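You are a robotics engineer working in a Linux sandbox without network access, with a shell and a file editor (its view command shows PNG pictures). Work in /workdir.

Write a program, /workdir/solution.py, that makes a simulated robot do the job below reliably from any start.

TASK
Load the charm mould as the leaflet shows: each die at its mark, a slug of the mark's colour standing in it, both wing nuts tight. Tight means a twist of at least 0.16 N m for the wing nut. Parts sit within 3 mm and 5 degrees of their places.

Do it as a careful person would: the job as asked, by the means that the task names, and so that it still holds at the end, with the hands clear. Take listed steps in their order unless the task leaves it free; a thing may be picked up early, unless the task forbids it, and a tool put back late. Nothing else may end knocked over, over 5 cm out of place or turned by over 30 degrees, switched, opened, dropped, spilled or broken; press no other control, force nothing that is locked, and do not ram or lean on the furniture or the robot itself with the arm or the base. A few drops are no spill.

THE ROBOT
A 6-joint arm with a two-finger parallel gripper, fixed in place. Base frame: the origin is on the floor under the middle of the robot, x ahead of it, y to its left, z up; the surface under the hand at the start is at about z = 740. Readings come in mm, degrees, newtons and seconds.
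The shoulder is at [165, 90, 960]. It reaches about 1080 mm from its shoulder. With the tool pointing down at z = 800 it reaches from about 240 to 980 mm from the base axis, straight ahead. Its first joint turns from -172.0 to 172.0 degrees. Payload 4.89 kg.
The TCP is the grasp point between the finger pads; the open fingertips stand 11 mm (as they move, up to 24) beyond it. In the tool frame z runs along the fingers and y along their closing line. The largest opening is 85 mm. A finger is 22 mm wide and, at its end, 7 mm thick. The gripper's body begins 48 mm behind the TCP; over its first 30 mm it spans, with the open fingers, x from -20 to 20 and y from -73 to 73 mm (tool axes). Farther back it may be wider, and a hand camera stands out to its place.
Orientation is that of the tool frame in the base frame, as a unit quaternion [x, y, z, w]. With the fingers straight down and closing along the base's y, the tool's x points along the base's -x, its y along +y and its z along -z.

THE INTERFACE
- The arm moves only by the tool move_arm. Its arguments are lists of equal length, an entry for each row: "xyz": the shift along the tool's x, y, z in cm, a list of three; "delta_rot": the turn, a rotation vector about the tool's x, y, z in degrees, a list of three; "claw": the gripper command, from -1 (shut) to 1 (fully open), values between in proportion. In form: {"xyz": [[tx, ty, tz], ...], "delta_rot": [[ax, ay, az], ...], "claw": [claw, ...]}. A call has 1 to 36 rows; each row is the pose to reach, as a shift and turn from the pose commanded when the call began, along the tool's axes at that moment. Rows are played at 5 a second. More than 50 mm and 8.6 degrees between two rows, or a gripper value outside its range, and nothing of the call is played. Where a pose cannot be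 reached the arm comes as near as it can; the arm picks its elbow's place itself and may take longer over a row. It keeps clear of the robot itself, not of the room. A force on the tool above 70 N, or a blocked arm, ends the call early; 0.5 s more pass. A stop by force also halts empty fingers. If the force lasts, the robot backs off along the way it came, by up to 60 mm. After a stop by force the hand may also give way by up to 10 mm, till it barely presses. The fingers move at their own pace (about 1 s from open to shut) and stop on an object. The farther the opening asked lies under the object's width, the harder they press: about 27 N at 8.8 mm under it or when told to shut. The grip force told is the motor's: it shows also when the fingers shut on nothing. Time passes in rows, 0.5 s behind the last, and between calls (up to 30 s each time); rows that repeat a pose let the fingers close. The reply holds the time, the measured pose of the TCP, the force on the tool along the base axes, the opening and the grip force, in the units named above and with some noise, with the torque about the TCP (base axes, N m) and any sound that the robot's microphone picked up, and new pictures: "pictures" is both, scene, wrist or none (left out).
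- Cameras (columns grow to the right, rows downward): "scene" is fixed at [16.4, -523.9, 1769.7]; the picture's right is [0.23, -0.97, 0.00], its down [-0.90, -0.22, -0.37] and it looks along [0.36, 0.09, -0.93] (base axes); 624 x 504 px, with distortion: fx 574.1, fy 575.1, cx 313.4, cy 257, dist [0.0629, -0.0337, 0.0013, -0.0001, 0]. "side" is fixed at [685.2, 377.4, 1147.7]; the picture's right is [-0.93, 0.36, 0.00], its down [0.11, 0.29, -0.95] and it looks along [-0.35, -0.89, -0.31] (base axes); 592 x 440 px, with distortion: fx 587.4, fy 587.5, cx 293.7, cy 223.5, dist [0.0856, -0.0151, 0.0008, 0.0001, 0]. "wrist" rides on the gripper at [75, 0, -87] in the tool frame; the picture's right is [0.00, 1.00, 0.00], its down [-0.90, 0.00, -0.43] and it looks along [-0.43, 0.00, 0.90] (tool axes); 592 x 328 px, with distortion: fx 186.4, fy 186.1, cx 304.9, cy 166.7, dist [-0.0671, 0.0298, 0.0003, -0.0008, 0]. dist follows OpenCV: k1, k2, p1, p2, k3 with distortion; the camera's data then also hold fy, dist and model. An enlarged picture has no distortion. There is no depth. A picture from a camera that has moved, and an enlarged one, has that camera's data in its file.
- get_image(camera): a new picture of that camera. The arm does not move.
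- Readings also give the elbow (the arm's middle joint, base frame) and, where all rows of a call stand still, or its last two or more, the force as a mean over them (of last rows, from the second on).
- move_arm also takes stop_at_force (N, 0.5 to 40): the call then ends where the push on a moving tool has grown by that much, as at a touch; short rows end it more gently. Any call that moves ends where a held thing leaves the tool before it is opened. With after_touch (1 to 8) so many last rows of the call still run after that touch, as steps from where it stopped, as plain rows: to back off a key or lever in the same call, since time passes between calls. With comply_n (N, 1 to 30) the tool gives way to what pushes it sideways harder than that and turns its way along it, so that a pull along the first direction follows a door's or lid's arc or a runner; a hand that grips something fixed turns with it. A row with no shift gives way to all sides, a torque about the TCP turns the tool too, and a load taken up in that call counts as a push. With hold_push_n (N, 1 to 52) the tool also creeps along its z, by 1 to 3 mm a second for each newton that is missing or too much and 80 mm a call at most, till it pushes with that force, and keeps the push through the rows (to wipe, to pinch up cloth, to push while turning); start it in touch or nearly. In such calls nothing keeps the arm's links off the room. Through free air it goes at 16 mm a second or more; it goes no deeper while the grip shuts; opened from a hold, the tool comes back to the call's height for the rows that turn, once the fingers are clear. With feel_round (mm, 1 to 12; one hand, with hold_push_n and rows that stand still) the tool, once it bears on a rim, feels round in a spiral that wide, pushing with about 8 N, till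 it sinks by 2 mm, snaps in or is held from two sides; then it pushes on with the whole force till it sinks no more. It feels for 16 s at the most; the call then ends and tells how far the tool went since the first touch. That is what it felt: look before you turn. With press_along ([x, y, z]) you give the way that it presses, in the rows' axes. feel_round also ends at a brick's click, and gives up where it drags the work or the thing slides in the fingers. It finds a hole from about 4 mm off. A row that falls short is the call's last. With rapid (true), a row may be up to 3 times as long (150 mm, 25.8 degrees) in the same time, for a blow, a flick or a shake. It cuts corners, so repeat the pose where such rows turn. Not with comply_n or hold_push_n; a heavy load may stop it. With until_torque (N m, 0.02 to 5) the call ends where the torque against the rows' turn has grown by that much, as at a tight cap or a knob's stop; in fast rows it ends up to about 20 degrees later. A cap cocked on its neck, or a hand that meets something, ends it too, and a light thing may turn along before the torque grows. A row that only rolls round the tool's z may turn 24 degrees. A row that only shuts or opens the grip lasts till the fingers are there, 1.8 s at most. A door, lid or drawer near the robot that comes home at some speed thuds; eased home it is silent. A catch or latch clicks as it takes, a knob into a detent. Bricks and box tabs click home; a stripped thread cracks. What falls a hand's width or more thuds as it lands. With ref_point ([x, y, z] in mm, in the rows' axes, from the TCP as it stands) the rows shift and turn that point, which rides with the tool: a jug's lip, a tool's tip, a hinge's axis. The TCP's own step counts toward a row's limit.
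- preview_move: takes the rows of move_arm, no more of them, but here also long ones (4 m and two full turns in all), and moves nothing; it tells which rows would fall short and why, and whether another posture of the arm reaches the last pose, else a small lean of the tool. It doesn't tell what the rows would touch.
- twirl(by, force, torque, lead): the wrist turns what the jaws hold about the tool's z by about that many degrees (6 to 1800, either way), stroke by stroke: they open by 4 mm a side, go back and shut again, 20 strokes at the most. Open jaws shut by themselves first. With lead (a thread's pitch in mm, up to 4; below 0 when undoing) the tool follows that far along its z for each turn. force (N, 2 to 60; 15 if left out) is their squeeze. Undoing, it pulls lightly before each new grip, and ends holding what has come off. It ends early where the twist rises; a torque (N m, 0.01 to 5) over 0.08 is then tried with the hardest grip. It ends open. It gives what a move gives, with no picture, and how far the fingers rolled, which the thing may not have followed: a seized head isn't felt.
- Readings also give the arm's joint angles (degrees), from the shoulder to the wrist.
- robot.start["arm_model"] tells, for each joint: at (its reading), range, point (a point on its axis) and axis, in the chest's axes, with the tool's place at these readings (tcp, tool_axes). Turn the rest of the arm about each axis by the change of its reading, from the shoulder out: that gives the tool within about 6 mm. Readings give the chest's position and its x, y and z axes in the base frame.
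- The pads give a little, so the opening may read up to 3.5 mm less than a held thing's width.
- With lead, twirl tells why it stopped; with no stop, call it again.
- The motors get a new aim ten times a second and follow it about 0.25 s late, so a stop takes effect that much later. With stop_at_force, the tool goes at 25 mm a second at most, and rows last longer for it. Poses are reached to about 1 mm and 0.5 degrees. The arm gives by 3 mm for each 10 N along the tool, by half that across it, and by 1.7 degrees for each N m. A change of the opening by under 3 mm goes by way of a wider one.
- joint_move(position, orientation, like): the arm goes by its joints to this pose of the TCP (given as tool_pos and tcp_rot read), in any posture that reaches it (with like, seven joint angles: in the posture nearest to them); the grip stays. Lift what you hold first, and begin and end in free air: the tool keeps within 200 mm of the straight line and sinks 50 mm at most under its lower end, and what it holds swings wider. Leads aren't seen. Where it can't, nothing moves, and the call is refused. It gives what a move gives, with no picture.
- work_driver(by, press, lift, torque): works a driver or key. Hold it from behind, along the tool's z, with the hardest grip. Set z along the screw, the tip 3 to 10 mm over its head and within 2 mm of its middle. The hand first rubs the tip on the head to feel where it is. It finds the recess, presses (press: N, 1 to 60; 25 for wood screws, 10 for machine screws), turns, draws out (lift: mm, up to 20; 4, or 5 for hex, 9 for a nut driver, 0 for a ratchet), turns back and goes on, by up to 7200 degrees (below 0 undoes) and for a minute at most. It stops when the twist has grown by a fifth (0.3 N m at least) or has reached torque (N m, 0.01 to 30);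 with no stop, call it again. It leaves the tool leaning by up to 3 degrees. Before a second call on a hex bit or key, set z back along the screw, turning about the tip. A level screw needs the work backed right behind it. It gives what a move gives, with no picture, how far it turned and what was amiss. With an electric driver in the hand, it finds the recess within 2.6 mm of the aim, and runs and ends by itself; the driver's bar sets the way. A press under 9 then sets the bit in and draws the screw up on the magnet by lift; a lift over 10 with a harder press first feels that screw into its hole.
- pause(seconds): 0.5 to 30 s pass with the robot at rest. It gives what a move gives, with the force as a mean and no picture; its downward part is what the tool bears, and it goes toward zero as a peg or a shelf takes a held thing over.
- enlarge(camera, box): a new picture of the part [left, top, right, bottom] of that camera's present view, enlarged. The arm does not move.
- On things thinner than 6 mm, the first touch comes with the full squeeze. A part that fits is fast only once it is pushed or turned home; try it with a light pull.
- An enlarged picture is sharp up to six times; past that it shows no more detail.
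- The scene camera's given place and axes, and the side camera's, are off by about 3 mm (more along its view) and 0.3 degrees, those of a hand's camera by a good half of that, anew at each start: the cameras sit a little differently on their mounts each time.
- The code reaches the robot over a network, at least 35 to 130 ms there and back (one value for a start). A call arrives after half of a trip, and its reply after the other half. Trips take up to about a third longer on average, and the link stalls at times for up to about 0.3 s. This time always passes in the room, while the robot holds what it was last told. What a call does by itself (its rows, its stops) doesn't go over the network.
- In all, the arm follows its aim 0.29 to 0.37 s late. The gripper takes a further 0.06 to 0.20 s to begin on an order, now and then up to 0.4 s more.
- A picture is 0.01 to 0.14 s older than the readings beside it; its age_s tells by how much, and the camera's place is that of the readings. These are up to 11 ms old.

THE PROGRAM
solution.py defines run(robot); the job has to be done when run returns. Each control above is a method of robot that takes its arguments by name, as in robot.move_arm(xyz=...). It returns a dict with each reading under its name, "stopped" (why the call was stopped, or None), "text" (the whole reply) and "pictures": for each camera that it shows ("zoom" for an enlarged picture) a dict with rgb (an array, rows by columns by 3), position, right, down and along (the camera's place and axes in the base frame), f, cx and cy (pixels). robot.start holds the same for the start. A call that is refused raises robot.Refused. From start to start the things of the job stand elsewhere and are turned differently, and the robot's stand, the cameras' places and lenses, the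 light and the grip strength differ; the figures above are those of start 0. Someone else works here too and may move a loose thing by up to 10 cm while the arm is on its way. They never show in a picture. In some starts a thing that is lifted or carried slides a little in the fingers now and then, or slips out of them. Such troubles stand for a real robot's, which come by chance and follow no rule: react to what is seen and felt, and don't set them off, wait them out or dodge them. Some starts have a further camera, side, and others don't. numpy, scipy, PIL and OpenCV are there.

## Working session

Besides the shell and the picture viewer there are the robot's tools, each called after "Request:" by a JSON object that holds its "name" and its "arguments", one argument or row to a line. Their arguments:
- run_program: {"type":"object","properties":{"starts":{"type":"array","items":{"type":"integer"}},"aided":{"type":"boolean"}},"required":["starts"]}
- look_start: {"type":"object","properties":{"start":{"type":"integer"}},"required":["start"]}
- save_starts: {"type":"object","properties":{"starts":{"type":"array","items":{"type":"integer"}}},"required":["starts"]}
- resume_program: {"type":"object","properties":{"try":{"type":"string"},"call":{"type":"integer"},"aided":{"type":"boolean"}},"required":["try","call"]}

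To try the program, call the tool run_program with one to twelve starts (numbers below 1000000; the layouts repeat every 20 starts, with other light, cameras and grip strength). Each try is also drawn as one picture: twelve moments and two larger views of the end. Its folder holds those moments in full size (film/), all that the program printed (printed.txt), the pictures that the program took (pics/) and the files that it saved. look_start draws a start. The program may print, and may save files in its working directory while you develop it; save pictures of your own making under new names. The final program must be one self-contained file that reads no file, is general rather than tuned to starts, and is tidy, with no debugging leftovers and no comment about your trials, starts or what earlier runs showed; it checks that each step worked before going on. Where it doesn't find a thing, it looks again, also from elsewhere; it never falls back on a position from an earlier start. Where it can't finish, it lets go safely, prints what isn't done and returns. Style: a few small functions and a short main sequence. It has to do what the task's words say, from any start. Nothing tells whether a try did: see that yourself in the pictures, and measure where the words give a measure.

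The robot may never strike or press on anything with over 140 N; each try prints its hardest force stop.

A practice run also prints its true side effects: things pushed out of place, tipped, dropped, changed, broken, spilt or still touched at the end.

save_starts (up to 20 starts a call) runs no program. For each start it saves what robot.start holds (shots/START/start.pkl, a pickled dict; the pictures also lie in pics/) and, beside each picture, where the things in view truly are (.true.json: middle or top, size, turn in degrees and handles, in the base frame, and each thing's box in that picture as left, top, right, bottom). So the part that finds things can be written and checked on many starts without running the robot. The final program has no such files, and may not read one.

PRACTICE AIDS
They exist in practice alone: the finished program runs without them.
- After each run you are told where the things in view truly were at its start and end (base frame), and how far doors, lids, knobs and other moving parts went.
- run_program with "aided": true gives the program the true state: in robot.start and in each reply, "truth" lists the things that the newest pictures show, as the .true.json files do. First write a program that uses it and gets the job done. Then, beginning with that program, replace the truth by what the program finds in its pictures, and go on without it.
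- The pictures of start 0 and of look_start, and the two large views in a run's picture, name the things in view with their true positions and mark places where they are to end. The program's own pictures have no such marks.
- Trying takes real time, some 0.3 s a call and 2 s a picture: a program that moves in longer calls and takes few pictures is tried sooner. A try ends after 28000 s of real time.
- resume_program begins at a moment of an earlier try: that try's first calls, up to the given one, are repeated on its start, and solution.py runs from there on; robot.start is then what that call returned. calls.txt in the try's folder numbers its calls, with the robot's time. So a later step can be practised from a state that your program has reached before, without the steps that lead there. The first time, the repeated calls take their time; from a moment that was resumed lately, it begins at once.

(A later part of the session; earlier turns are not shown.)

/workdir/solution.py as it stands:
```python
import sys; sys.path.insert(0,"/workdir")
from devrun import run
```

```bash
cd /workdir && sed -n 420,780p core.py
```

```text
        if self.load and self.width < self.gap + 1.5:
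            self.grip(self.load.grip.width + 10)
            raise Problem('it slipped out of the fingers')
        return not self.reply['stopped']

    def move(self, goal, step=40, rest=0, **stops):
        """Go straight to the pose, turning the way that the last joint allows. True if nothing stopped it."""
        start = self.pose
        swing, roll, _ = np.subtract(posture(goal), posture(start))
        lean = turn_of(inv(start) @ frame(rz=roll - swing) @ goal)
        count = int(max(apart(start, goal) / step, (abs(swing - roll) + np.linalg.norm(lean)) / 8)) + 1
        path = [start]
        for share in [*np.arange(1, count + 1) / count] + [1] * rest:
            path.append(frame(rz=(swing - roll) * share) @ start @ frame(0, 0, 0, *lean * share))
            path[-1][:3, 3] = start[:3, 3] + (goal[:3, 3] - start[:3, 3]) * share
        return all(self.play(inv(path[k]) @ path[k + 1:k + 21], **stops) for k in range(0, len(path) - 1, 20))

    def settle(self, goal, within=1.0):
        """Work off what a move has left between the tool and the pose, in mm and degrees."""
        for _ in range(6):
            miss = inv(goal) @ self.pose
            there = np.hypot(*miss[:2, 3]) < within and abs(miss[2, 3]) < 1 and np.abs(turn_of(miss)).max() < within
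            if there or not self.move(goal, stop_at_force=8):
                return

    def rise(self, height=TRAVEL):
        if self.pose[2, 3] < height - 5:
            self.move(frame(z=20) @ self.pose, step=10)
            self.move(within_reach(at_height(self.pose, height)))

    def travel(self, goal):
        """Go up, across above everything on the table, and stop at or over the pose."""
        self.rise()
        if not self.move(within_reach(at_height(goal, max(goal[2, 3], TRAVEL))), step=20 if self.load else 40, rest=1):
            raise Problem('the arm was stopped on its way')

    def descend(self, goal, within=1.0):
        """Come down to the pose from above, stopping at a touch."""
        free = self.move(goal, step=15, stop_at_force=8)
        if apart(self.pose, goal) > (6 if free else 2.5):
            raise Problem('the hand met something on its way down')
        if free:
            self.settle(goal, within)

    def grip(self, gap):
        self.gap, self.load = gap, None
        self.play([np.eye(4)] * 2)

    def press(self, force, **search):
        """Sink straight down till the hand pushes with that force."""
        self.play([np.eye(4)] * 2, hold_push_n=force, press_along=(-self.pose[2, :3]).tolist(), **search)

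    def roll(self, angle, sink=0, step=15, **stops):
        """Turn clockwise about the fingers. True if nothing stopped it."""
        count = int(abs(angle) / step) + 1
        return self.play([frame(z=sink * k / count, rz=angle * k / count) for k in range(1, count + 1)], **stops)

    def feel(self):
        """The force on the tool at rest, and the twist about the vertical."""
        self.reply = self.robot.pause(seconds=0.5)
        return np.array([*self.reply['mean force'], self.reply['wrist_torque'][2]])

    def look(self, points=None):
        """A picture of these points, or else of all that lies before the fingers."""
        size, centre = np.array(self.lens['rgb'].shape[1::-1]), np.array([self.lens['cx'], self.lens['cy']])
        seen = np.array([[-0.94, -0.87, 1], [0.94, 0.17, 1]])
        if points is not None:
            seen = apply(inv(self.pose @ CAMERA @ self.mount), points)
        pixels = np.clip(centre + self.lens['f'] * seen[:, :2] / np.maximum(seen[:, 2:], 1), 0, size)
        half = size * np.clip(np.max(np.ptp(pixels, axis=0) / size), 1 / 6, 1) / 2
        middle = np.clip((pixels.min(axis=0) + pixels.max(axis=0)) / 2, half, size - half)
        box = np.rint(np.r_[middle - half, middle + half]).astype(int).tolist()
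        picture = self.robot.enlarge(camera='wrist', box=box)['pictures']['zoom']
        self.note(picture)
        return View(picture, self.mount, self.table)

    def look_at(self, kind, pose, margin):
        return self.look(apply(pose, kind.points[:, None] + margin * np.vstack([np.eye(3), -np.eye(3)])).reshape(-1, 3))


# ---------------------------------------------------------------- the parts and the workplace

class Grip:
    """A way to take a part: the tool's yaws on it, its width there and the fingertips' height.

    cost ranks the grips, fits tells if the part can go to its seat in it, and swing or bank rights a lying part.
    A rough grip takes the part anyhow, only to get it out of a tight spot.
    """

    def __init__(self, yaws, width, tips, cost=0, fits=True, shift=0, swing=0, bank=0, pitches=None, rough=False):
        self.yaws, self.width, self.tips, self.cost = yaws, width, tips, cost
        self.fits, self.shift, self.swing, self.bank, self.rough = fits, shift, swing, bank, rough
        self.pitches = pitches or ((40,) if swing else (0, -15, 15, -28, 28))

    def tool(self, yaw, pitch):
        """The tool's pose in the part's frame."""
        slant = np.radians(pitch)
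        beyond = (6 - 11 * abs(np.sin(slant))) / np.cos(slant)
        return (downward(0, 0, self.tips + 6, yaw) @ frame(self.shift, ry=pitch)
                @ frame(z=beyond - fingertip(self.width)))


ALONG, ACROSS, AROUND = (0, 180), (90, 270), range(0, 360, 15)
FALLEN_SLUG, FALLEN_SPRING = SLUG.toppled(180), SPRING.toppled(180, sink=1)
FLIPPED_DIE = Kind([[oblong(41.7, 41.7, 1.7, z) for z in (0, 22)]], [oblong(41.7, 41.7, 1.7, 22)], 90)
FALLEN_DIE = Kind([[oblong(21.6, 42, 0.5, z) for z in (0.5, 41.4)]],  # a groove runs nearer to its top
                  [oblong(14.8, 42, 0.5, 41.6, 3.4), oblong(6, 42, 0.5, 41.6, -7.8)], 360)
PUNCHES = [ring(33, 17, x) for x in POCKETS]
FLIPPED_BAR = Kind([[oblong(226.6, 35.1, 3, z) for z in (0, 12)]],
                   [oblong(226.6, 35.1, 3, 12), *PUNCHES] + [ring(8.3, 12, x) for x in STUDS], 180)
FALLEN_BAR = Kind([[oblong(226, 11.8, 0.5, z) for z in (0.3, 35.5)]], [oblong(224, 11.8, 0.5, 35.5)], 180)
BLANKS = {BAR: Kind([], PUNCHES, 0), FLIPPED_DIE: Kind([], [ring(27, 22)], 0)}  # where these show no edges
FALLEN_NUTS = [NUT.toppled(360, roll) for roll in (90, 73, 107)]
BY_ITS_END = Grip(ALONG, 36, 1.5, 0, False, 96, pitches=(0,))
GRIPS = {
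    **{die: [Grip(ALONG, 42, 9), Grip(ALONG, 42, 15, 1), Grip(ACROSS, 42, 9, 3, False), Grip(ACROSS, 42, 15, 3, False)]
       for die in DIES.values()},
    SLUG: [Grip(AROUND, 14, 9), Grip(AROUND, 14, 15, 1.5)],
    BAR: [Grip(ALONG, 36, 4, shift=6), Grip(ALONG, 36, 4, 4, False, 50), Grip(ALONG, 36, 14, 6, False)],
    SPRING: [Grip(AROUND, 20, 7), Grip(AROUND, 20, 15, 1)],
    NUT: [Grip(ALONG, 4, 10.7), Grip(ACROSS, 39, 6, 4, False)],
    FLIPPED_DIE: [Grip(ALONG + ACROSS, 42, 5, 0, False, 0, -75), Grip(ALONG + ACROSS, 42, 9, 9, False)],
    FALLEN_DIE: [Grip((0,), 42, 10, 0, False, 2, -75), Grip(ALONG, 42, 20, 9, False)],
    FLIPPED_BAR: [BY_ITS_END, Grip(ALONG, 36, 3, 9, False)],
    FALLEN_BAR: [Grip(ALONG, 24, 20, 0, False, bank=45, pitches=(0,), rough=True)],
    FALLEN_SLUG: [Grip(ALONG, 14, 2, 0, False, 3, -75), Grip(ALONG, 14, 2, 9, False)],
    FALLEN_SPRING: [Grip(ALONG, 20, 2, 0, False, 3, -75), Grip(ALONG, 20, 2, 9, False)],
    **{nut: [Grip((0,), 38, 1, 0, False, 5, -75), Grip(ALONG, 38, 1, 9, False)] for nut in FALLEN_NUTS},
}


def grips_for(kind):
    rough = [Grip(AROUND, 2 * kind.radius, tips, 15 + (tips + abs(shift)) / 2, False, shift, pitches=(0,), rough=True)
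             for tips in (2, 7) for shift in (-6, 0, 6) if kind.radius < 35]
    return GRIPS[kind] + rough


class Part:
    """A part of the job: its shapes, upright first, its colour and size, its seat and the height where it enters."""

    def __init__(self, name, kinds, colour, size, seat, entry):
        self.name, self.kinds, self.kind, self.colour, self.size = name, kinds, kinds[0], colour, size
        self.seat, self.entry, self.seated, self.astray, self.attempts, self.tried = seat, entry, False, False, 0, []

    @property
    def least(self):
        """The score of a sighting that can be believed. A part that is astray may lean on things, and shows worse."""
        return {NUT: 0.66, SPRING: 0.72}.get(self.kind, 0.78) - 0.06 * self.astray


def list_parts(marks):
    """The parts in the leaflet's order, given each mark's figure and hue."""
    def seat(x, z):
        return frame(x, MIDLINE, z)

    brass, steel, plating, blue = (-68, 20, 0.3, 2), (115, 35, 0.08, 0.3), (110, 45, 0.05, 0.3), (122, 20, 0.4, 3)
    pockets, studs = list(zip(POCKETS, *zip(*marks))), list(zip(STUDS, ('left', 'right')))
    return ([Part(f'{figure} die', [DIES[figure], FLIPPED_DIE, FALLEN_DIE], brass, 34, seat(x, 14), 20)
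             for x, figure, _ in pockets]
            + [Part(f'slug for the {figure}', [SLUG, FALLEN_SLUG], (hue, 17, 0.25, 2), 16, seat(x, 30), 36)
               for x, figure, hue in pockets]
            + [Part('press bar', [BAR, FLIPPED_BAR, FALLEN_BAR], steel, 36, seat(0, 52), STUD_TOP - 6)]
            + [Part(f'{side} spring', [SPRING, FALLEN_SPRING], blue, 20, seat(x, 70), STUD_TOP) for x, side in studs]
            + [Part(f'{side} wing nut', [NUT, *FALLEN_NUTS], plating, 16, seat(x, 103) @ frame(rz=-5), STUD_TOP)
               for x, side in studs])


class Bench:
    """What is known of the workplace: the mould's pose, the parts, and the overviews so far."""

    def __init__(self, hand):
        self.hand, self.mould, self.parts, self.views = hand, None, [], []
        self.stations = [(-150, 110), (-150, -90), (230, -90), (230, 110)]

    def overview(self, tool):
        self.hand.travel(tool)
        self.views.append(self.hand.look())
        return self.views[-1]

    def survey(self):
        """Look the table over afresh."""
        self.views = []
        for x, y in self.stations[::-1]:
            self.overview(self.mould @ downward(x, y, 290, -90))

    def boxes(self):
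        """The boxes, in the mould's frame, that it fills with its holder, its studs and the parts on it."""
        seated = [apply(part.seat, part.kind.points) for part in self.parts if part.seated]
        return np.array([[(-116, -38, 0), (116, 38, 20)], [(-141, 0, 0), (141, 54, 12)],
                         [(-141, -54, 0), (-95, 54, 12)], [(95, -54, 0), (141, 54, 12)]]
                        + [[(x - 9, MIDLINE - 9, 0), (x + 9, MIDLINE + 9, STUD_TOP)] for x in STUDS]
                        + [[points.min(axis=0), points.max(axis=0)] for points in seated])

    def in_mould(self, points):
        local = apply(inv(self.mould), points)
        return np.any([np.all((local > low - 2) & (local < high + 2), axis=-1) for low, high in self.boxes()], axis=0)

    def places(self, view, spot):
        """Where a part that the view shows at this spot may rest: on the bare table, or on top of one of the boxes."""
        around = view.project(spot + np.vstack([ring(d, TABLE - spot[2]) for d in (70, 100)]))
        bare = np.mean(sample(view.busy(), around[None])) < 0.75
        for low, high in [*self.boxes()] + [np.array([(-999, -999, 0), (999, 999, 0)])] * int(bare):
            point = spot + (view.eye - spot) * high[2] / (view.eye - spot)[2]
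            if np.all(np.abs(apply(inv(self.mould), point) - (low + high) / 2)[:2] < (high - low)[:2] / 2 + 2):
                if high[2] < 75 and not self.in_mould(point):
                    yield frame(*point[:2], TABLE + high[2])

    def ledges(self):
        """Places on top of the mould, along its midline."""
        for x in range(-100, 101, 20):
            top = max(high[2] for low, high in self.boxes() if low[0] <= x <= high[0])
            if top <= STUD_TOP:
                yield frame(*apply(self.mould, [x, MIDLINE, top]))

    def clutter(self, points, weights, known=()):
        """How badly each set of points lies in things: in the mould, or where no overview shows bare table behind."""
        corners = [apply(self.mould, list(itertools.product(*box.T))) for box in self.boxes()]
        doubt, cleared = np.full(points.shape[:-1], 0.2), np.zeros(points.shape[:-1], bool)
        for view in self.views:
            pixels = view.project(points)
            state = sample(view.busy() * (1 - 0.5 * view.covered([*corners, *known], 3)), pixels)
            shown = view.shows(pixels)
            cleared |= shown & (state < 0.25)
            doubt = np.where(shown & (state > 0.75), 1, np.where(shown & ((state < 0.25) | (doubt < 1)), 0, doubt))
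        solid = self.in_mould(points) | (points[..., 2] < TABLE - 1)
        return np.sum(np.where(solid, 0.6, weights * doubt * np.where(cleared, 0.03, 1)), axis=1)


# ---------------------------------------------------------------- finding things

def align(mould, views, mount_freedom=(0,) * 6):
    """The mould's pose, and the camera's mount, that bring the marks to where the views show them."""
    seen = [(view, mark, read_mark(view, mould @ frame(*mark))) for view in views for mark in MARKS]
    seen = [(view, mark, reading[0]) for view, mark, reading in seen if reading]
    if len(seen) < 2 * len(views):
        return mould
    mount = views[0].mount

    def moved(x):
        for view in views:
            view.mount = mount @ frame(*x[4:] * mount_freedom)
        return mould @ frame(5 * x[0], 5 * x[1], x[2] * any(mount_freedom), rz=2 * x[3])

    def misfit(x):
        pose = moved(x)
        return np.r_[x, np.ravel([(view.project(apply(pose, mark)) - pixel) * view.grain(pose) / 0.1
                                  for view, mark, pixel in seen])]

    return moved(least_squares(misfit, np.zeros(10), loss='soft_l1', f_scale=2).x)


def find_mould(bench):
    """Look from above where the scene camera points, then around that place, till the mould is seen."""
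    scene = bench.hand.robot.start['pictures']['scene']
    aim = np.array(scene['position']) + np.array(scene['along']) * (TABLE - scene['position'][2]) / scene['along'][2]
    bench.hand.rise(TABLE + 310)
    for turn in (0, -20, 20, -40, 40, -60, 60):
        spot = apply(frame(rz=turn), aim)
        view = bench.overview(downward(*spot[:2], TABLE + 310, np.degrees(np.arctan2(spot[1], spot[0])) + 180))
        guess = search(MOULD, [frame(*spot, rz=yaw) for yaw in range(0, 360, 4)], view, 260, 2.5)
        mould, score = fit(MOULD, guess, view, [5, 5, 0, 0, 0, 3], reaches=(5, 3, 2, 1))
        if score > 0.45 and sum(bool(read_mark(view, mould @ frame(*mark))) for mark in MARKS) >= 2:
            around = view.project(apply(mould, ring(320, 0)))
            bench.hand.table = tint_of(np.median(sample(view.light, around[None, view.shows(around)])[0], axis=0))
            return mould
    raise Problem('the mould was not found')


def calibrate(bench):
    """View the marks from several sides to learn how the camera sits. Gives each mark's figure and hue."""
    hand, views = bench.hand, []
    for yaw, pitch, height in [(-90, 0, 150), (-90, 25, 170), (0, 0, 200), (0, 0, 80), (180, 0, 80)]:
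        tool = bench.mould @ downward(*MARKS[1], yaw, pitch) @ frame(z=-height)
        hand.travel(tool)
        hand.move(tool, rest=2)
        views.append(hand.look(apply(bench.mould, oblong(150, 40, 1, 20, *MARKS[1, :2]))))
    for _ in range(2):
        bench.mould = align(bench.mould, views, (2, 2, 2.5, 0.2, 0.2, 0.2))
    for thing in [hand, *bench.views]:
        thing.mount = views[0].mount
    for view in views:
        readings = [read_mark(view, bench.mould @ frame(*mark)) for mark in MARKS]
        if all(readings) and {figure for _, figure, _ in readings} == set(FIGURES):
            return [reading[1:] for reading in readings]
    raise Problem('the marks cannot be read')


def locate(part, kind, guess, view, reach):
    """A score for the part being near the guess in this shape, the shape, and the level pose nearest to its own."""
    grain = max(view.grain(guess), kind.radius / 50, 0.5)
    yaws = np.arange(0, kind.period or 1, np.clip(170 * grain / kind.radius, 2.5, 10))
    pose = search(kind, [guess @ frame(rz=yaw) for yaw in yaws], view, reach, grain)
    freedom = [3, 3, *np.multiply([3, 9, 9], part.astray), 5 * bool(kind.period)]
    for reaches in [(4, 3, 2.5), (2.5, 2, 1.5)] * part.astray + [(2.5, 1.5, 0.8, 0.6)]:
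        pose, score = fit(kind, pose, view, freedom, reaches)
    if kind in DIES.values():
        score = min(score, fit(Kind([], kind.loops[1:], 360), pose, view, [0.2, 0.2, 0, 0, 0, 0], [1])[1])
    if kind in BLANKS:
        score -= 1.5 * max(0, np.mean(find_edges(BLANKS[kind], pose, view, 5)[3]) - 0.5)
    x, y, z = apply(pose, [0, 0, kind.height / 2]) - [0, 0, kind.height / 2]
    score += 0.3 * contrast(view, part.colour, kind, pose) - 0.08 * (int(kind is not part.kind) + int(z > TABLE + 5))
    return score, kind, frame(x, y, max(z, TABLE), rz=yaw_of(pose))


def best(sightings):
    return max(sightings, key=lambda sighting: sighting[0], default=(0, None, None))


def look_closely(hand, part, kinds, guess):
    """The part's best score, shape and pose in an enlarged picture of that place."""
    view = hand.look_at(kinds[0], guess, 12)
    leans = [(0, 0)] + [(20, 0), (-20, 0), (0, 20), (0, -20)] * part.astray
    return best(locate(part, kind, guess @ frame(0, 0, 0, *lean), view, 12) for kind in kinds for lean in leans)


def candidates(bench, part, view):
    """The likeliest poses for the part in an overview."""
    spots = blobs(view, part.colour, part.size, TABLE + 0.6 * part.kind.height, 8)
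    places = [place for spot in spots for place in bench.places(view, spot)]
    places += [place for place in bench.ledges() if part.astray and view.shows(view.project(place[:3, 3]))]
    guesses = [best(locate(part, kind, place, view, max(10, kind.radius - 15)) for kind in part.kinds)
               for place in places]
    poses = [pose for score, _, pose in sorted(guesses, key=lambda guess: -guess[0])
             if score > 0.5 and not bench.in_mould(np.linspace(apply(pose, [0, 0, 5]), view.eye, 100)).any()]
    return [pose for n, pose in enumerate(poses) if all(apart(pose, other) > 4 for other in poses[:n])][:3]


def find(bench, part):
    """Go the rounds of the overviews till a close look shows the part. Gives its shape and pose."""
    bench.hand.gap = 85
    for number, (spread, yaw) in enumerate([(1, -90), (0.5, -30), (1.3, -150), (1.3, None), (0.4, -90), (1, -30)]):
        seen, part.astray = [], number > 3
        for x, y in list(bench.stations):
            aim = (yaw, 0) if yaw else (np.degrees(np.arctan2(y, x)), 25)
            view = bench.overview(bench.mould @ downward(x * spread, min(y * spread, 110), 290, *aim))
            for guess in candidates(bench, part, view):
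                seen.append(look_closely(bench.hand, part, part.kinds, guess))
                if seen[-1][0] > part.least + 0.12 * (1 + part.astray):
                    bench.stations.sort(key=lambda station: station != (x, y))
                    return seen[-1][1:]
        if best(seen)[0] > part.least:
            return best(seen)[1:]
    raise Problem(f'the {part.name} was not found')


def visit_mould(bench):
    """Bring the camera over the mould and note where it now lies."""
    bench.hand.travel(bench.mould @ downward(0, 0, 185, -90))
    bench.mould = align(bench.mould, [bench.hand.look(apply(bench.mould, oblong(150, 40, 1, 20, *MARKS[1, :2])))])


def is_seated(bench, part):
    seat = bench.mould @ part.seat
    view = bench.hand.look_at(part.kind, seat, 8)
    pose, score = fit(part.kind, seat, view, [1.5, 1.5, 0, 0, 0, bool(part.kind.period)])
    return score > 0.48 and apart(pose, seat) < (2 if part.kind is SLUG else 2.5)


# ---------------------------------------------------------------- taking and placing

class Load:
```

```bash
cd /workdir && sed -n 780,1200p core.py
```

```text
class Load:
    """What is in the fingers: its kind, the grip, the tool's pitch on it, and its pose in the tool's frame."""

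    def __init__(self, kind, grip, pitch, pose):
        self.kind, self.grip, self.pitch, self.gripped, self.pose, self.tried = kind, grip, pitch, pose, pose, []

    def tool(self, place):
        """The tool's pose that puts the part at that place, with the fingers across the mould where that is free."""
        period = self.kind.period
        yaws = np.arange(0, 360, period or 180) + (0 if period else yaw_of(place) - yaw_of(place @ inv(self.pose)))
        return min((place @ frame(rz=yaw) @ inv(self.pose) for yaw in yaws), key=lambda tool: abs(posture(tool)[1]))


def choose_grip(bench, kind, pose, tried):
    """The grip, pitch and tool pose that keep the hand clearest of things and differ from those that failed."""
    options = []
    for grip in grips_for(kind):
        points, weights = hand_points(grip.width + 10)
        tools = [(pose @ grip.tool(yaw, pitch), pitch) for yaw in grip.yaws for pitch in grip.pitches]
        tools = [(tool, pitch) for tool, pitch in tools if is_easy(tool)]
        if tools:
            hands = np.array([apply(tool, points) for tool, _ in tools])
            for (tool, pitch), touch in zip(tools, bench.clutter(hands, weights, [apply(pose, kind.points)])):
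                again = sum(np.linalg.norm(turn_of(inv(tool) @ old)) < 25 and apart(tool, old) < 4 for old in tried)
                strain = (3 + abs(pitch) / 15) * bool(pitch) + abs(posture(tool)[1]) / 200
                cost = touch + grip.cost + strain + 6 * again - 5 * len(tried) * grip.rough
                options.append((cost, grip, pitch, tool))
    if not options:
        raise Problem('it is out of reach')
    return min(options, key=lambda option: option[0])[1:]


def confirm(hand, part, kind, pose):
    """The part's pose in a last look from just above the place where it was seen."""
    score, _, now = look_closely(hand, part, [kind], pose)
    if score < part.least - 0.08 and not part.astray:
        part.astray = True
        score, _, now = look_closely(hand, part, [kind], pose)
    twist = wrap(yaw_of(now) - yaw_of(pose), kind.period) if kind.period else 0
    if score < part.least - 0.08 or np.hypot(*(now - pose)[:2, 3]) > 7 + 5 * part.astray or abs(twist) > 30:
        raise Problem('it is not where it was seen')
    return frame(*now[:3, 3], rz=yaw_of(pose) + twist)


def take(bench, part, kind, pose):
    """Shut the fingers on the part that was seen at this pose."""
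    hand = bench.hand
    grip, pitch, tool = choose_grip(bench, kind, pose, part.tried)
    hand.gap = grip.width + 10
    lookout = frame(z=kind.height + 20 - grip.tips + max(grip.shift, 3)) @ tool @ frame(-grip.shift)
    hand.travel(lookout)
    part.tried.append(tool)
    hand.descend(lookout, 2)
    now = confirm(hand, part, kind, pose)
    tool = now @ inv(pose) @ tool
    hand.descend(frame(z=kind.height + 4 - grip.tips) @ tool)
    hand.descend(tool)
    hand.grip(0)
    if not (2 if grip.rough else grip.width - 3.2) < hand.width < grip.width + 1.8:
        hand.grip(grip.width + 10)
        raise Problem('the fingers did not shut on it')
    held = inv(hand.pose) @ now
    held[1, 3] -= apply(held, [0, 0, kind.height / 2])[1]
    hand.load = Load(kind, grip, pitch, held)


def measure(hand):
    """See how far the part has slid down in the fingers."""
    kind, pose = hand.load.kind, hand.pose @ hand.load.gripped
    if kind is NUT:  # the fingers hide it
        return
    view, freedom = hand.look_at(kind, pose, 12), [0.25, 0.25, 1, 0, 0, 0.3 * bool(kind.period)]
    fits = [fit(kind, frame(z=-slide) @ pose, view, freedom, reaches=(1.2, 0.8, 0.6)) for slide in range(-2, 9, 2)]
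    hand.load.pose = inv(hand.pose) @ max(fits, key=lambda f: f[1] + 0.05 * (apart(f[0], pose) < 1.2))[0]


def free_place(bench):
    """The tool's pose that rests the held part on a free piece of table."""
    hand, load = bench.hand, bench.hand.load
    tools = [bench.mould @ downward(x, y, 0, yaw, load.pitch + load.grip.swing) @ frame(rx=load.grip.bank)
             for x in range(-200, 201, 25) for y in (-115, -140, -165, -190) for yaw in ALONG]
    lowest = apply(tools[0] @ load.pose, load.kind.points)[:, 2].min()
    tools = [frame(z=TABLE - lowest) @ tool for tool in tools]
    tools = [tool for tool in tools if apart(within_reach(tool), tool) < 1 and is_easy(tool)]
    points, weights = hand_points(load.grip.width + 10)
    room = [(x, y, 5) for x in np.linspace(-1, 1, 41) * (load.kind.radius + 45) for y in range(-55, 56, 5)]
    middles = [apply(tool @ load.pose, [0, 0, load.kind.height / 2]) for tool in tools]
    rooms = np.array([apply(frame(x, y, TABLE, rz=yaw_of(bench.mould)), room) for x, y, _ in middles])
    hands = np.array([apply(tool, points) for tool in tools])
    effort = [(apart(tool, hand.pose) / 2 + abs(posture(tool)[1])) / 200
              + 9 * any(apart(tool, old) < 60 for old in load.tried) for tool in tools]
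    load.tried.append(tools[np.argmin(bench.clutter(hands, weights) + bench.clutter(rooms, 0.2) + effort)])
    return load.tried[-1]


def lay_over(bench):
    """Let the bar swing down from its held end, and lower it onto its other face. Gives the tool's last pose."""
    hand, load, length = bench.hand, bench.hand.load, 211
    load.pose = frame(z=2 * apply(load.gripped, [0, 0, 6])[2], ry=180) @ load.gripped
    tool = free_place(bench)
    hand.gap = hand.width - 3.5  # a light grip, so that the bar can pivot in it
    hand.play([np.eye(4)] * 4)
    hand.move(within_reach(at_height(hand.pose, TRAVEL + length)), step=15)
    hand.travel(at_height(tool @ frame(length), TRAVEL + length))
    for angle in range(90, 0, -10):
        arc = frame(length * (1 - np.cos(np.radians(angle))), 0, -length * np.sin(np.radians(angle)) - 4)
        if not hand.move(tool @ arc @ frame(ry=angle / 2), step=15, stop_at_force=20):
            raise Problem('it met something as it was laid over')
    return tool


def set_down(bench):
    """Put the held part on the table, where it can be gripped afresh."""
    hand, load = bench.hand, bench.hand.load
    if load.grip is BY_ITS_END:
        tool = lay_over(bench)
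    else:
        tool = free_place(bench)
        hand.travel(tool)
    hand.descend(frame(z=16) @ tool, 3)
    hand.move(frame(z=-8) @ tool, step=2, stop_at_force=3)
    hand.press(2)
    hand.grip(load.grip.width + 10)
    if load.grip.bank:
        hand.move(hand.pose @ frame(z=-25), step=10)


def insert(bench, part):
    """Bring the held part over its seat and let it down. True if it rests there."""
    hand, load = bench.hand, bench.hand.load
    seat, depth = bench.mould @ part.seat, part.entry - part.seat[2, 3]
    hand.travel(load.tool(seat))
    hand.descend(frame(z=depth + 16) @ load.tool(seat), 2)
    measure(hand)
    hand.descend(frame(z=depth + (7 if part.kind is NUT else 4)) @ load.tool(seat), 0.5)
    for left in range(5, -1, -1):
        hand.move(at_height(hand.pose, load.tool(seat)[2, 3] + 1), step=3, stop_at_force=6)
        hand.press(4)
        if part.kind is NUT:
            return start_thread(hand)
        if abs((hand.pose @ load.pose - seat)[2, 3]) > 2.5:
            measure(hand)
        *aside, above = (hand.pose @ load.pose - seat)[:3, 3]
        if above < 2.5 and (part.kind is not SLUG or np.hypot(*aside) < 0.8 or not left):
            return True
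        if above < 2.5:
            hand.move(frame(z=2) @ hand.pose)
            hand.settle(frame(z=2) @ load.tool(seat), 0.5)
        elif np.hypot(*(force := hand.feel())[:2]) > 4:
            hand.move(frame(*0.15 * force[:2], 1) @ hand.pose)
        elif force[2] > 1.5:
            hand.press(8, feel_round=3)
    return False


# ---------------------------------------------------------------- the wing nuts

PITCH, SNUG, TIGHT = 1.25, 0.1, 0.28


def is_threaded(hand):
    """Pull lightly on the nut. True if the stud holds it."""
    height = hand.pose[2, 3]
    for _ in range(8):
        hand.move(frame(z=1.5) @ hand.pose)
        if hand.feel()[2] < -4:
            return True
        if hand.pose[2, 3] > height + 5:
            break
    return False


def start_thread(hand):
    """Turn the nut that rests on its stud. True if the thread has taken it."""
    hand.roll(90, step=8, hold_push_n=3)
    return is_threaded(hand)


def take_wings(bench, nut):
    """Shut the fingers flat on the wings of the nut, with the wrist wound back. True if they hold them."""
    hand = bench.hand
    tool = min((nut @ Grip(ALONG, 4, 11.5).tool(yaw, 0) for yaw in ALONG), key=lambda t: abs(posture(t)[1] + 75))
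    if apart(hand.pose, tool) > 20:
        hand.gap = 50
        hand.travel(tool)
        hand.descend(frame(z=15) @ tool, 2)
    hand.move(tool)
    hand.settle(tool)
    hand.grip(0)
    return 1.5 < hand.width < 6.5


def wring(hand, twist):
    """Turn on in small steps. True once the wrist feels that twist, False if the nut runs free."""
    for step in range(25):
        felt = np.mean([hand.feel()[3] for _ in range(3)])
        if felt > twist or (step > 3 and felt < 0.05):
            return felt > twist
        hand.roll(np.clip((TIGHT - felt) * 40, 1.5, 8))
    return False


def screw(bench, part, twist):
    """Spin the nut down in half turns till it bears, and on to that twist."""
    hand = bench.hand
    for stroke in range(20):
        if not take_wings(bench, bench.mould @ part.seat):
            hand.grip(50)
            part.seat = part.seat @ frame(rz=-60)
            continue
        before = posture(hand.pose)[1]
        bears = ((twist > SNUG and not stroke)
                 or not hand.roll(100 - before, PITCH * (100 - before) / 360, step=8, until_torque=0.1))
        done = bears and wring(hand, twist)
        turned = posture(hand.pose)[1] - before
        part.seat = frame(z=-PITCH * turned / 360) @ part.seat @ frame(rz=-turned)
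        hand.grip(50)
        if done:
            return
    raise Problem(f'the {part.name} does not get tight')


# ---------------------------------------------------------------- the job

def install(bench, part, kind, pose):
    """Take the part from where it was seen to its seat, or else to a place where it can be gripped better."""
    hand = bench.hand
    take(bench, part, kind, pose)
    load = hand.load
    if not load.grip.fits or load.pitch or part.astray or pose[2, 3] > TABLE + 5:
        set_down(bench)
    elif not any(insert(bench, part) for _ in range(3)):
        raise Problem('it does not go home')
    elif kind is NUT:
        hand.grip(50)
        part.seated, part.seat = True, frame(*part.seat[:3, 3], rz=yaw_of(inv(bench.mould) @ hand.pose))
        screw(bench, part, SNUG)
    else:
        hand.grip(load.grip.width + 8)


def load_mould(bench):
    """Fit the first part that is not in its seat, till all are. Slugs are checked anew till the bar covers them."""
    bar = next(part for part in bench.parts if part.kind is BAR)
    while part := next((part for part in bench.parts if not part.seated), None):
        part.attempts += 1
        if part.attempts > 16:
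            raise Problem(f'the {part.name} could not be fitted')
        sighting = find(bench, part)
        try:
            install(bench, part, *sighting)
            part.tried.clear()
        except Problem as problem:
            print(f'{part.name}: {problem}')
            let_go(bench)
            bench.survey()
        visit_mould(bench)
        if part.kind is not NUT:
            part.seated = is_seated(bench, part)
        for slug in bench.parts:
            if slug.kind is SLUG and slug is not part and slug.seated and not bar.seated:
                slug.seated = is_seated(bench, slug)


def let_go(bench):
    """Put down what is still in the fingers."""
    for _ in range(3):
        try:
            if bench.hand.load:
                set_down(bench)
        except Problem as problem:
            print(f'While putting a part down: {problem}')
    if bench.hand.load or not bench.hand.gap:
        bench.hand.grip(bench.hand.width + 10)


def run(robot):
    bench, loose = Bench(Hand(robot)), ['left', 'right']
    try:
        bench.mould = find_mould(bench)
        bench.parts = list_parts(calibrate(bench))
        bench.survey()
        load_mould(bench)
        for nut in bench.parts[-2:]:
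            screw(bench, nut, TIGHT)
            loose.pop(0)
        bench.hand.rise(TABLE + 250)
        print('The mould is loaded and both wing nuts are tight.')
    except Problem as problem:
        missing = [part.name for part in bench.parts if not part.seated] if bench.parts else ['all parts']
        print(f'Stopped: {problem}. Not fitted: {missing}. Wing nuts not tightened: {loose}.')
        with contextlib.suppress(Problem):
            let_go(bench)
            bench.hand.rise(TABLE + 250)
```

```bash
cd /workdir && cp core.py solution.py && python3 -m pyflakes solution.py 2>/dev/null; python3 -c "import solution; print('ok')"; grep -n "truth\|open(\|pickle\|imwrite" solution.py
```

```text
ok
```

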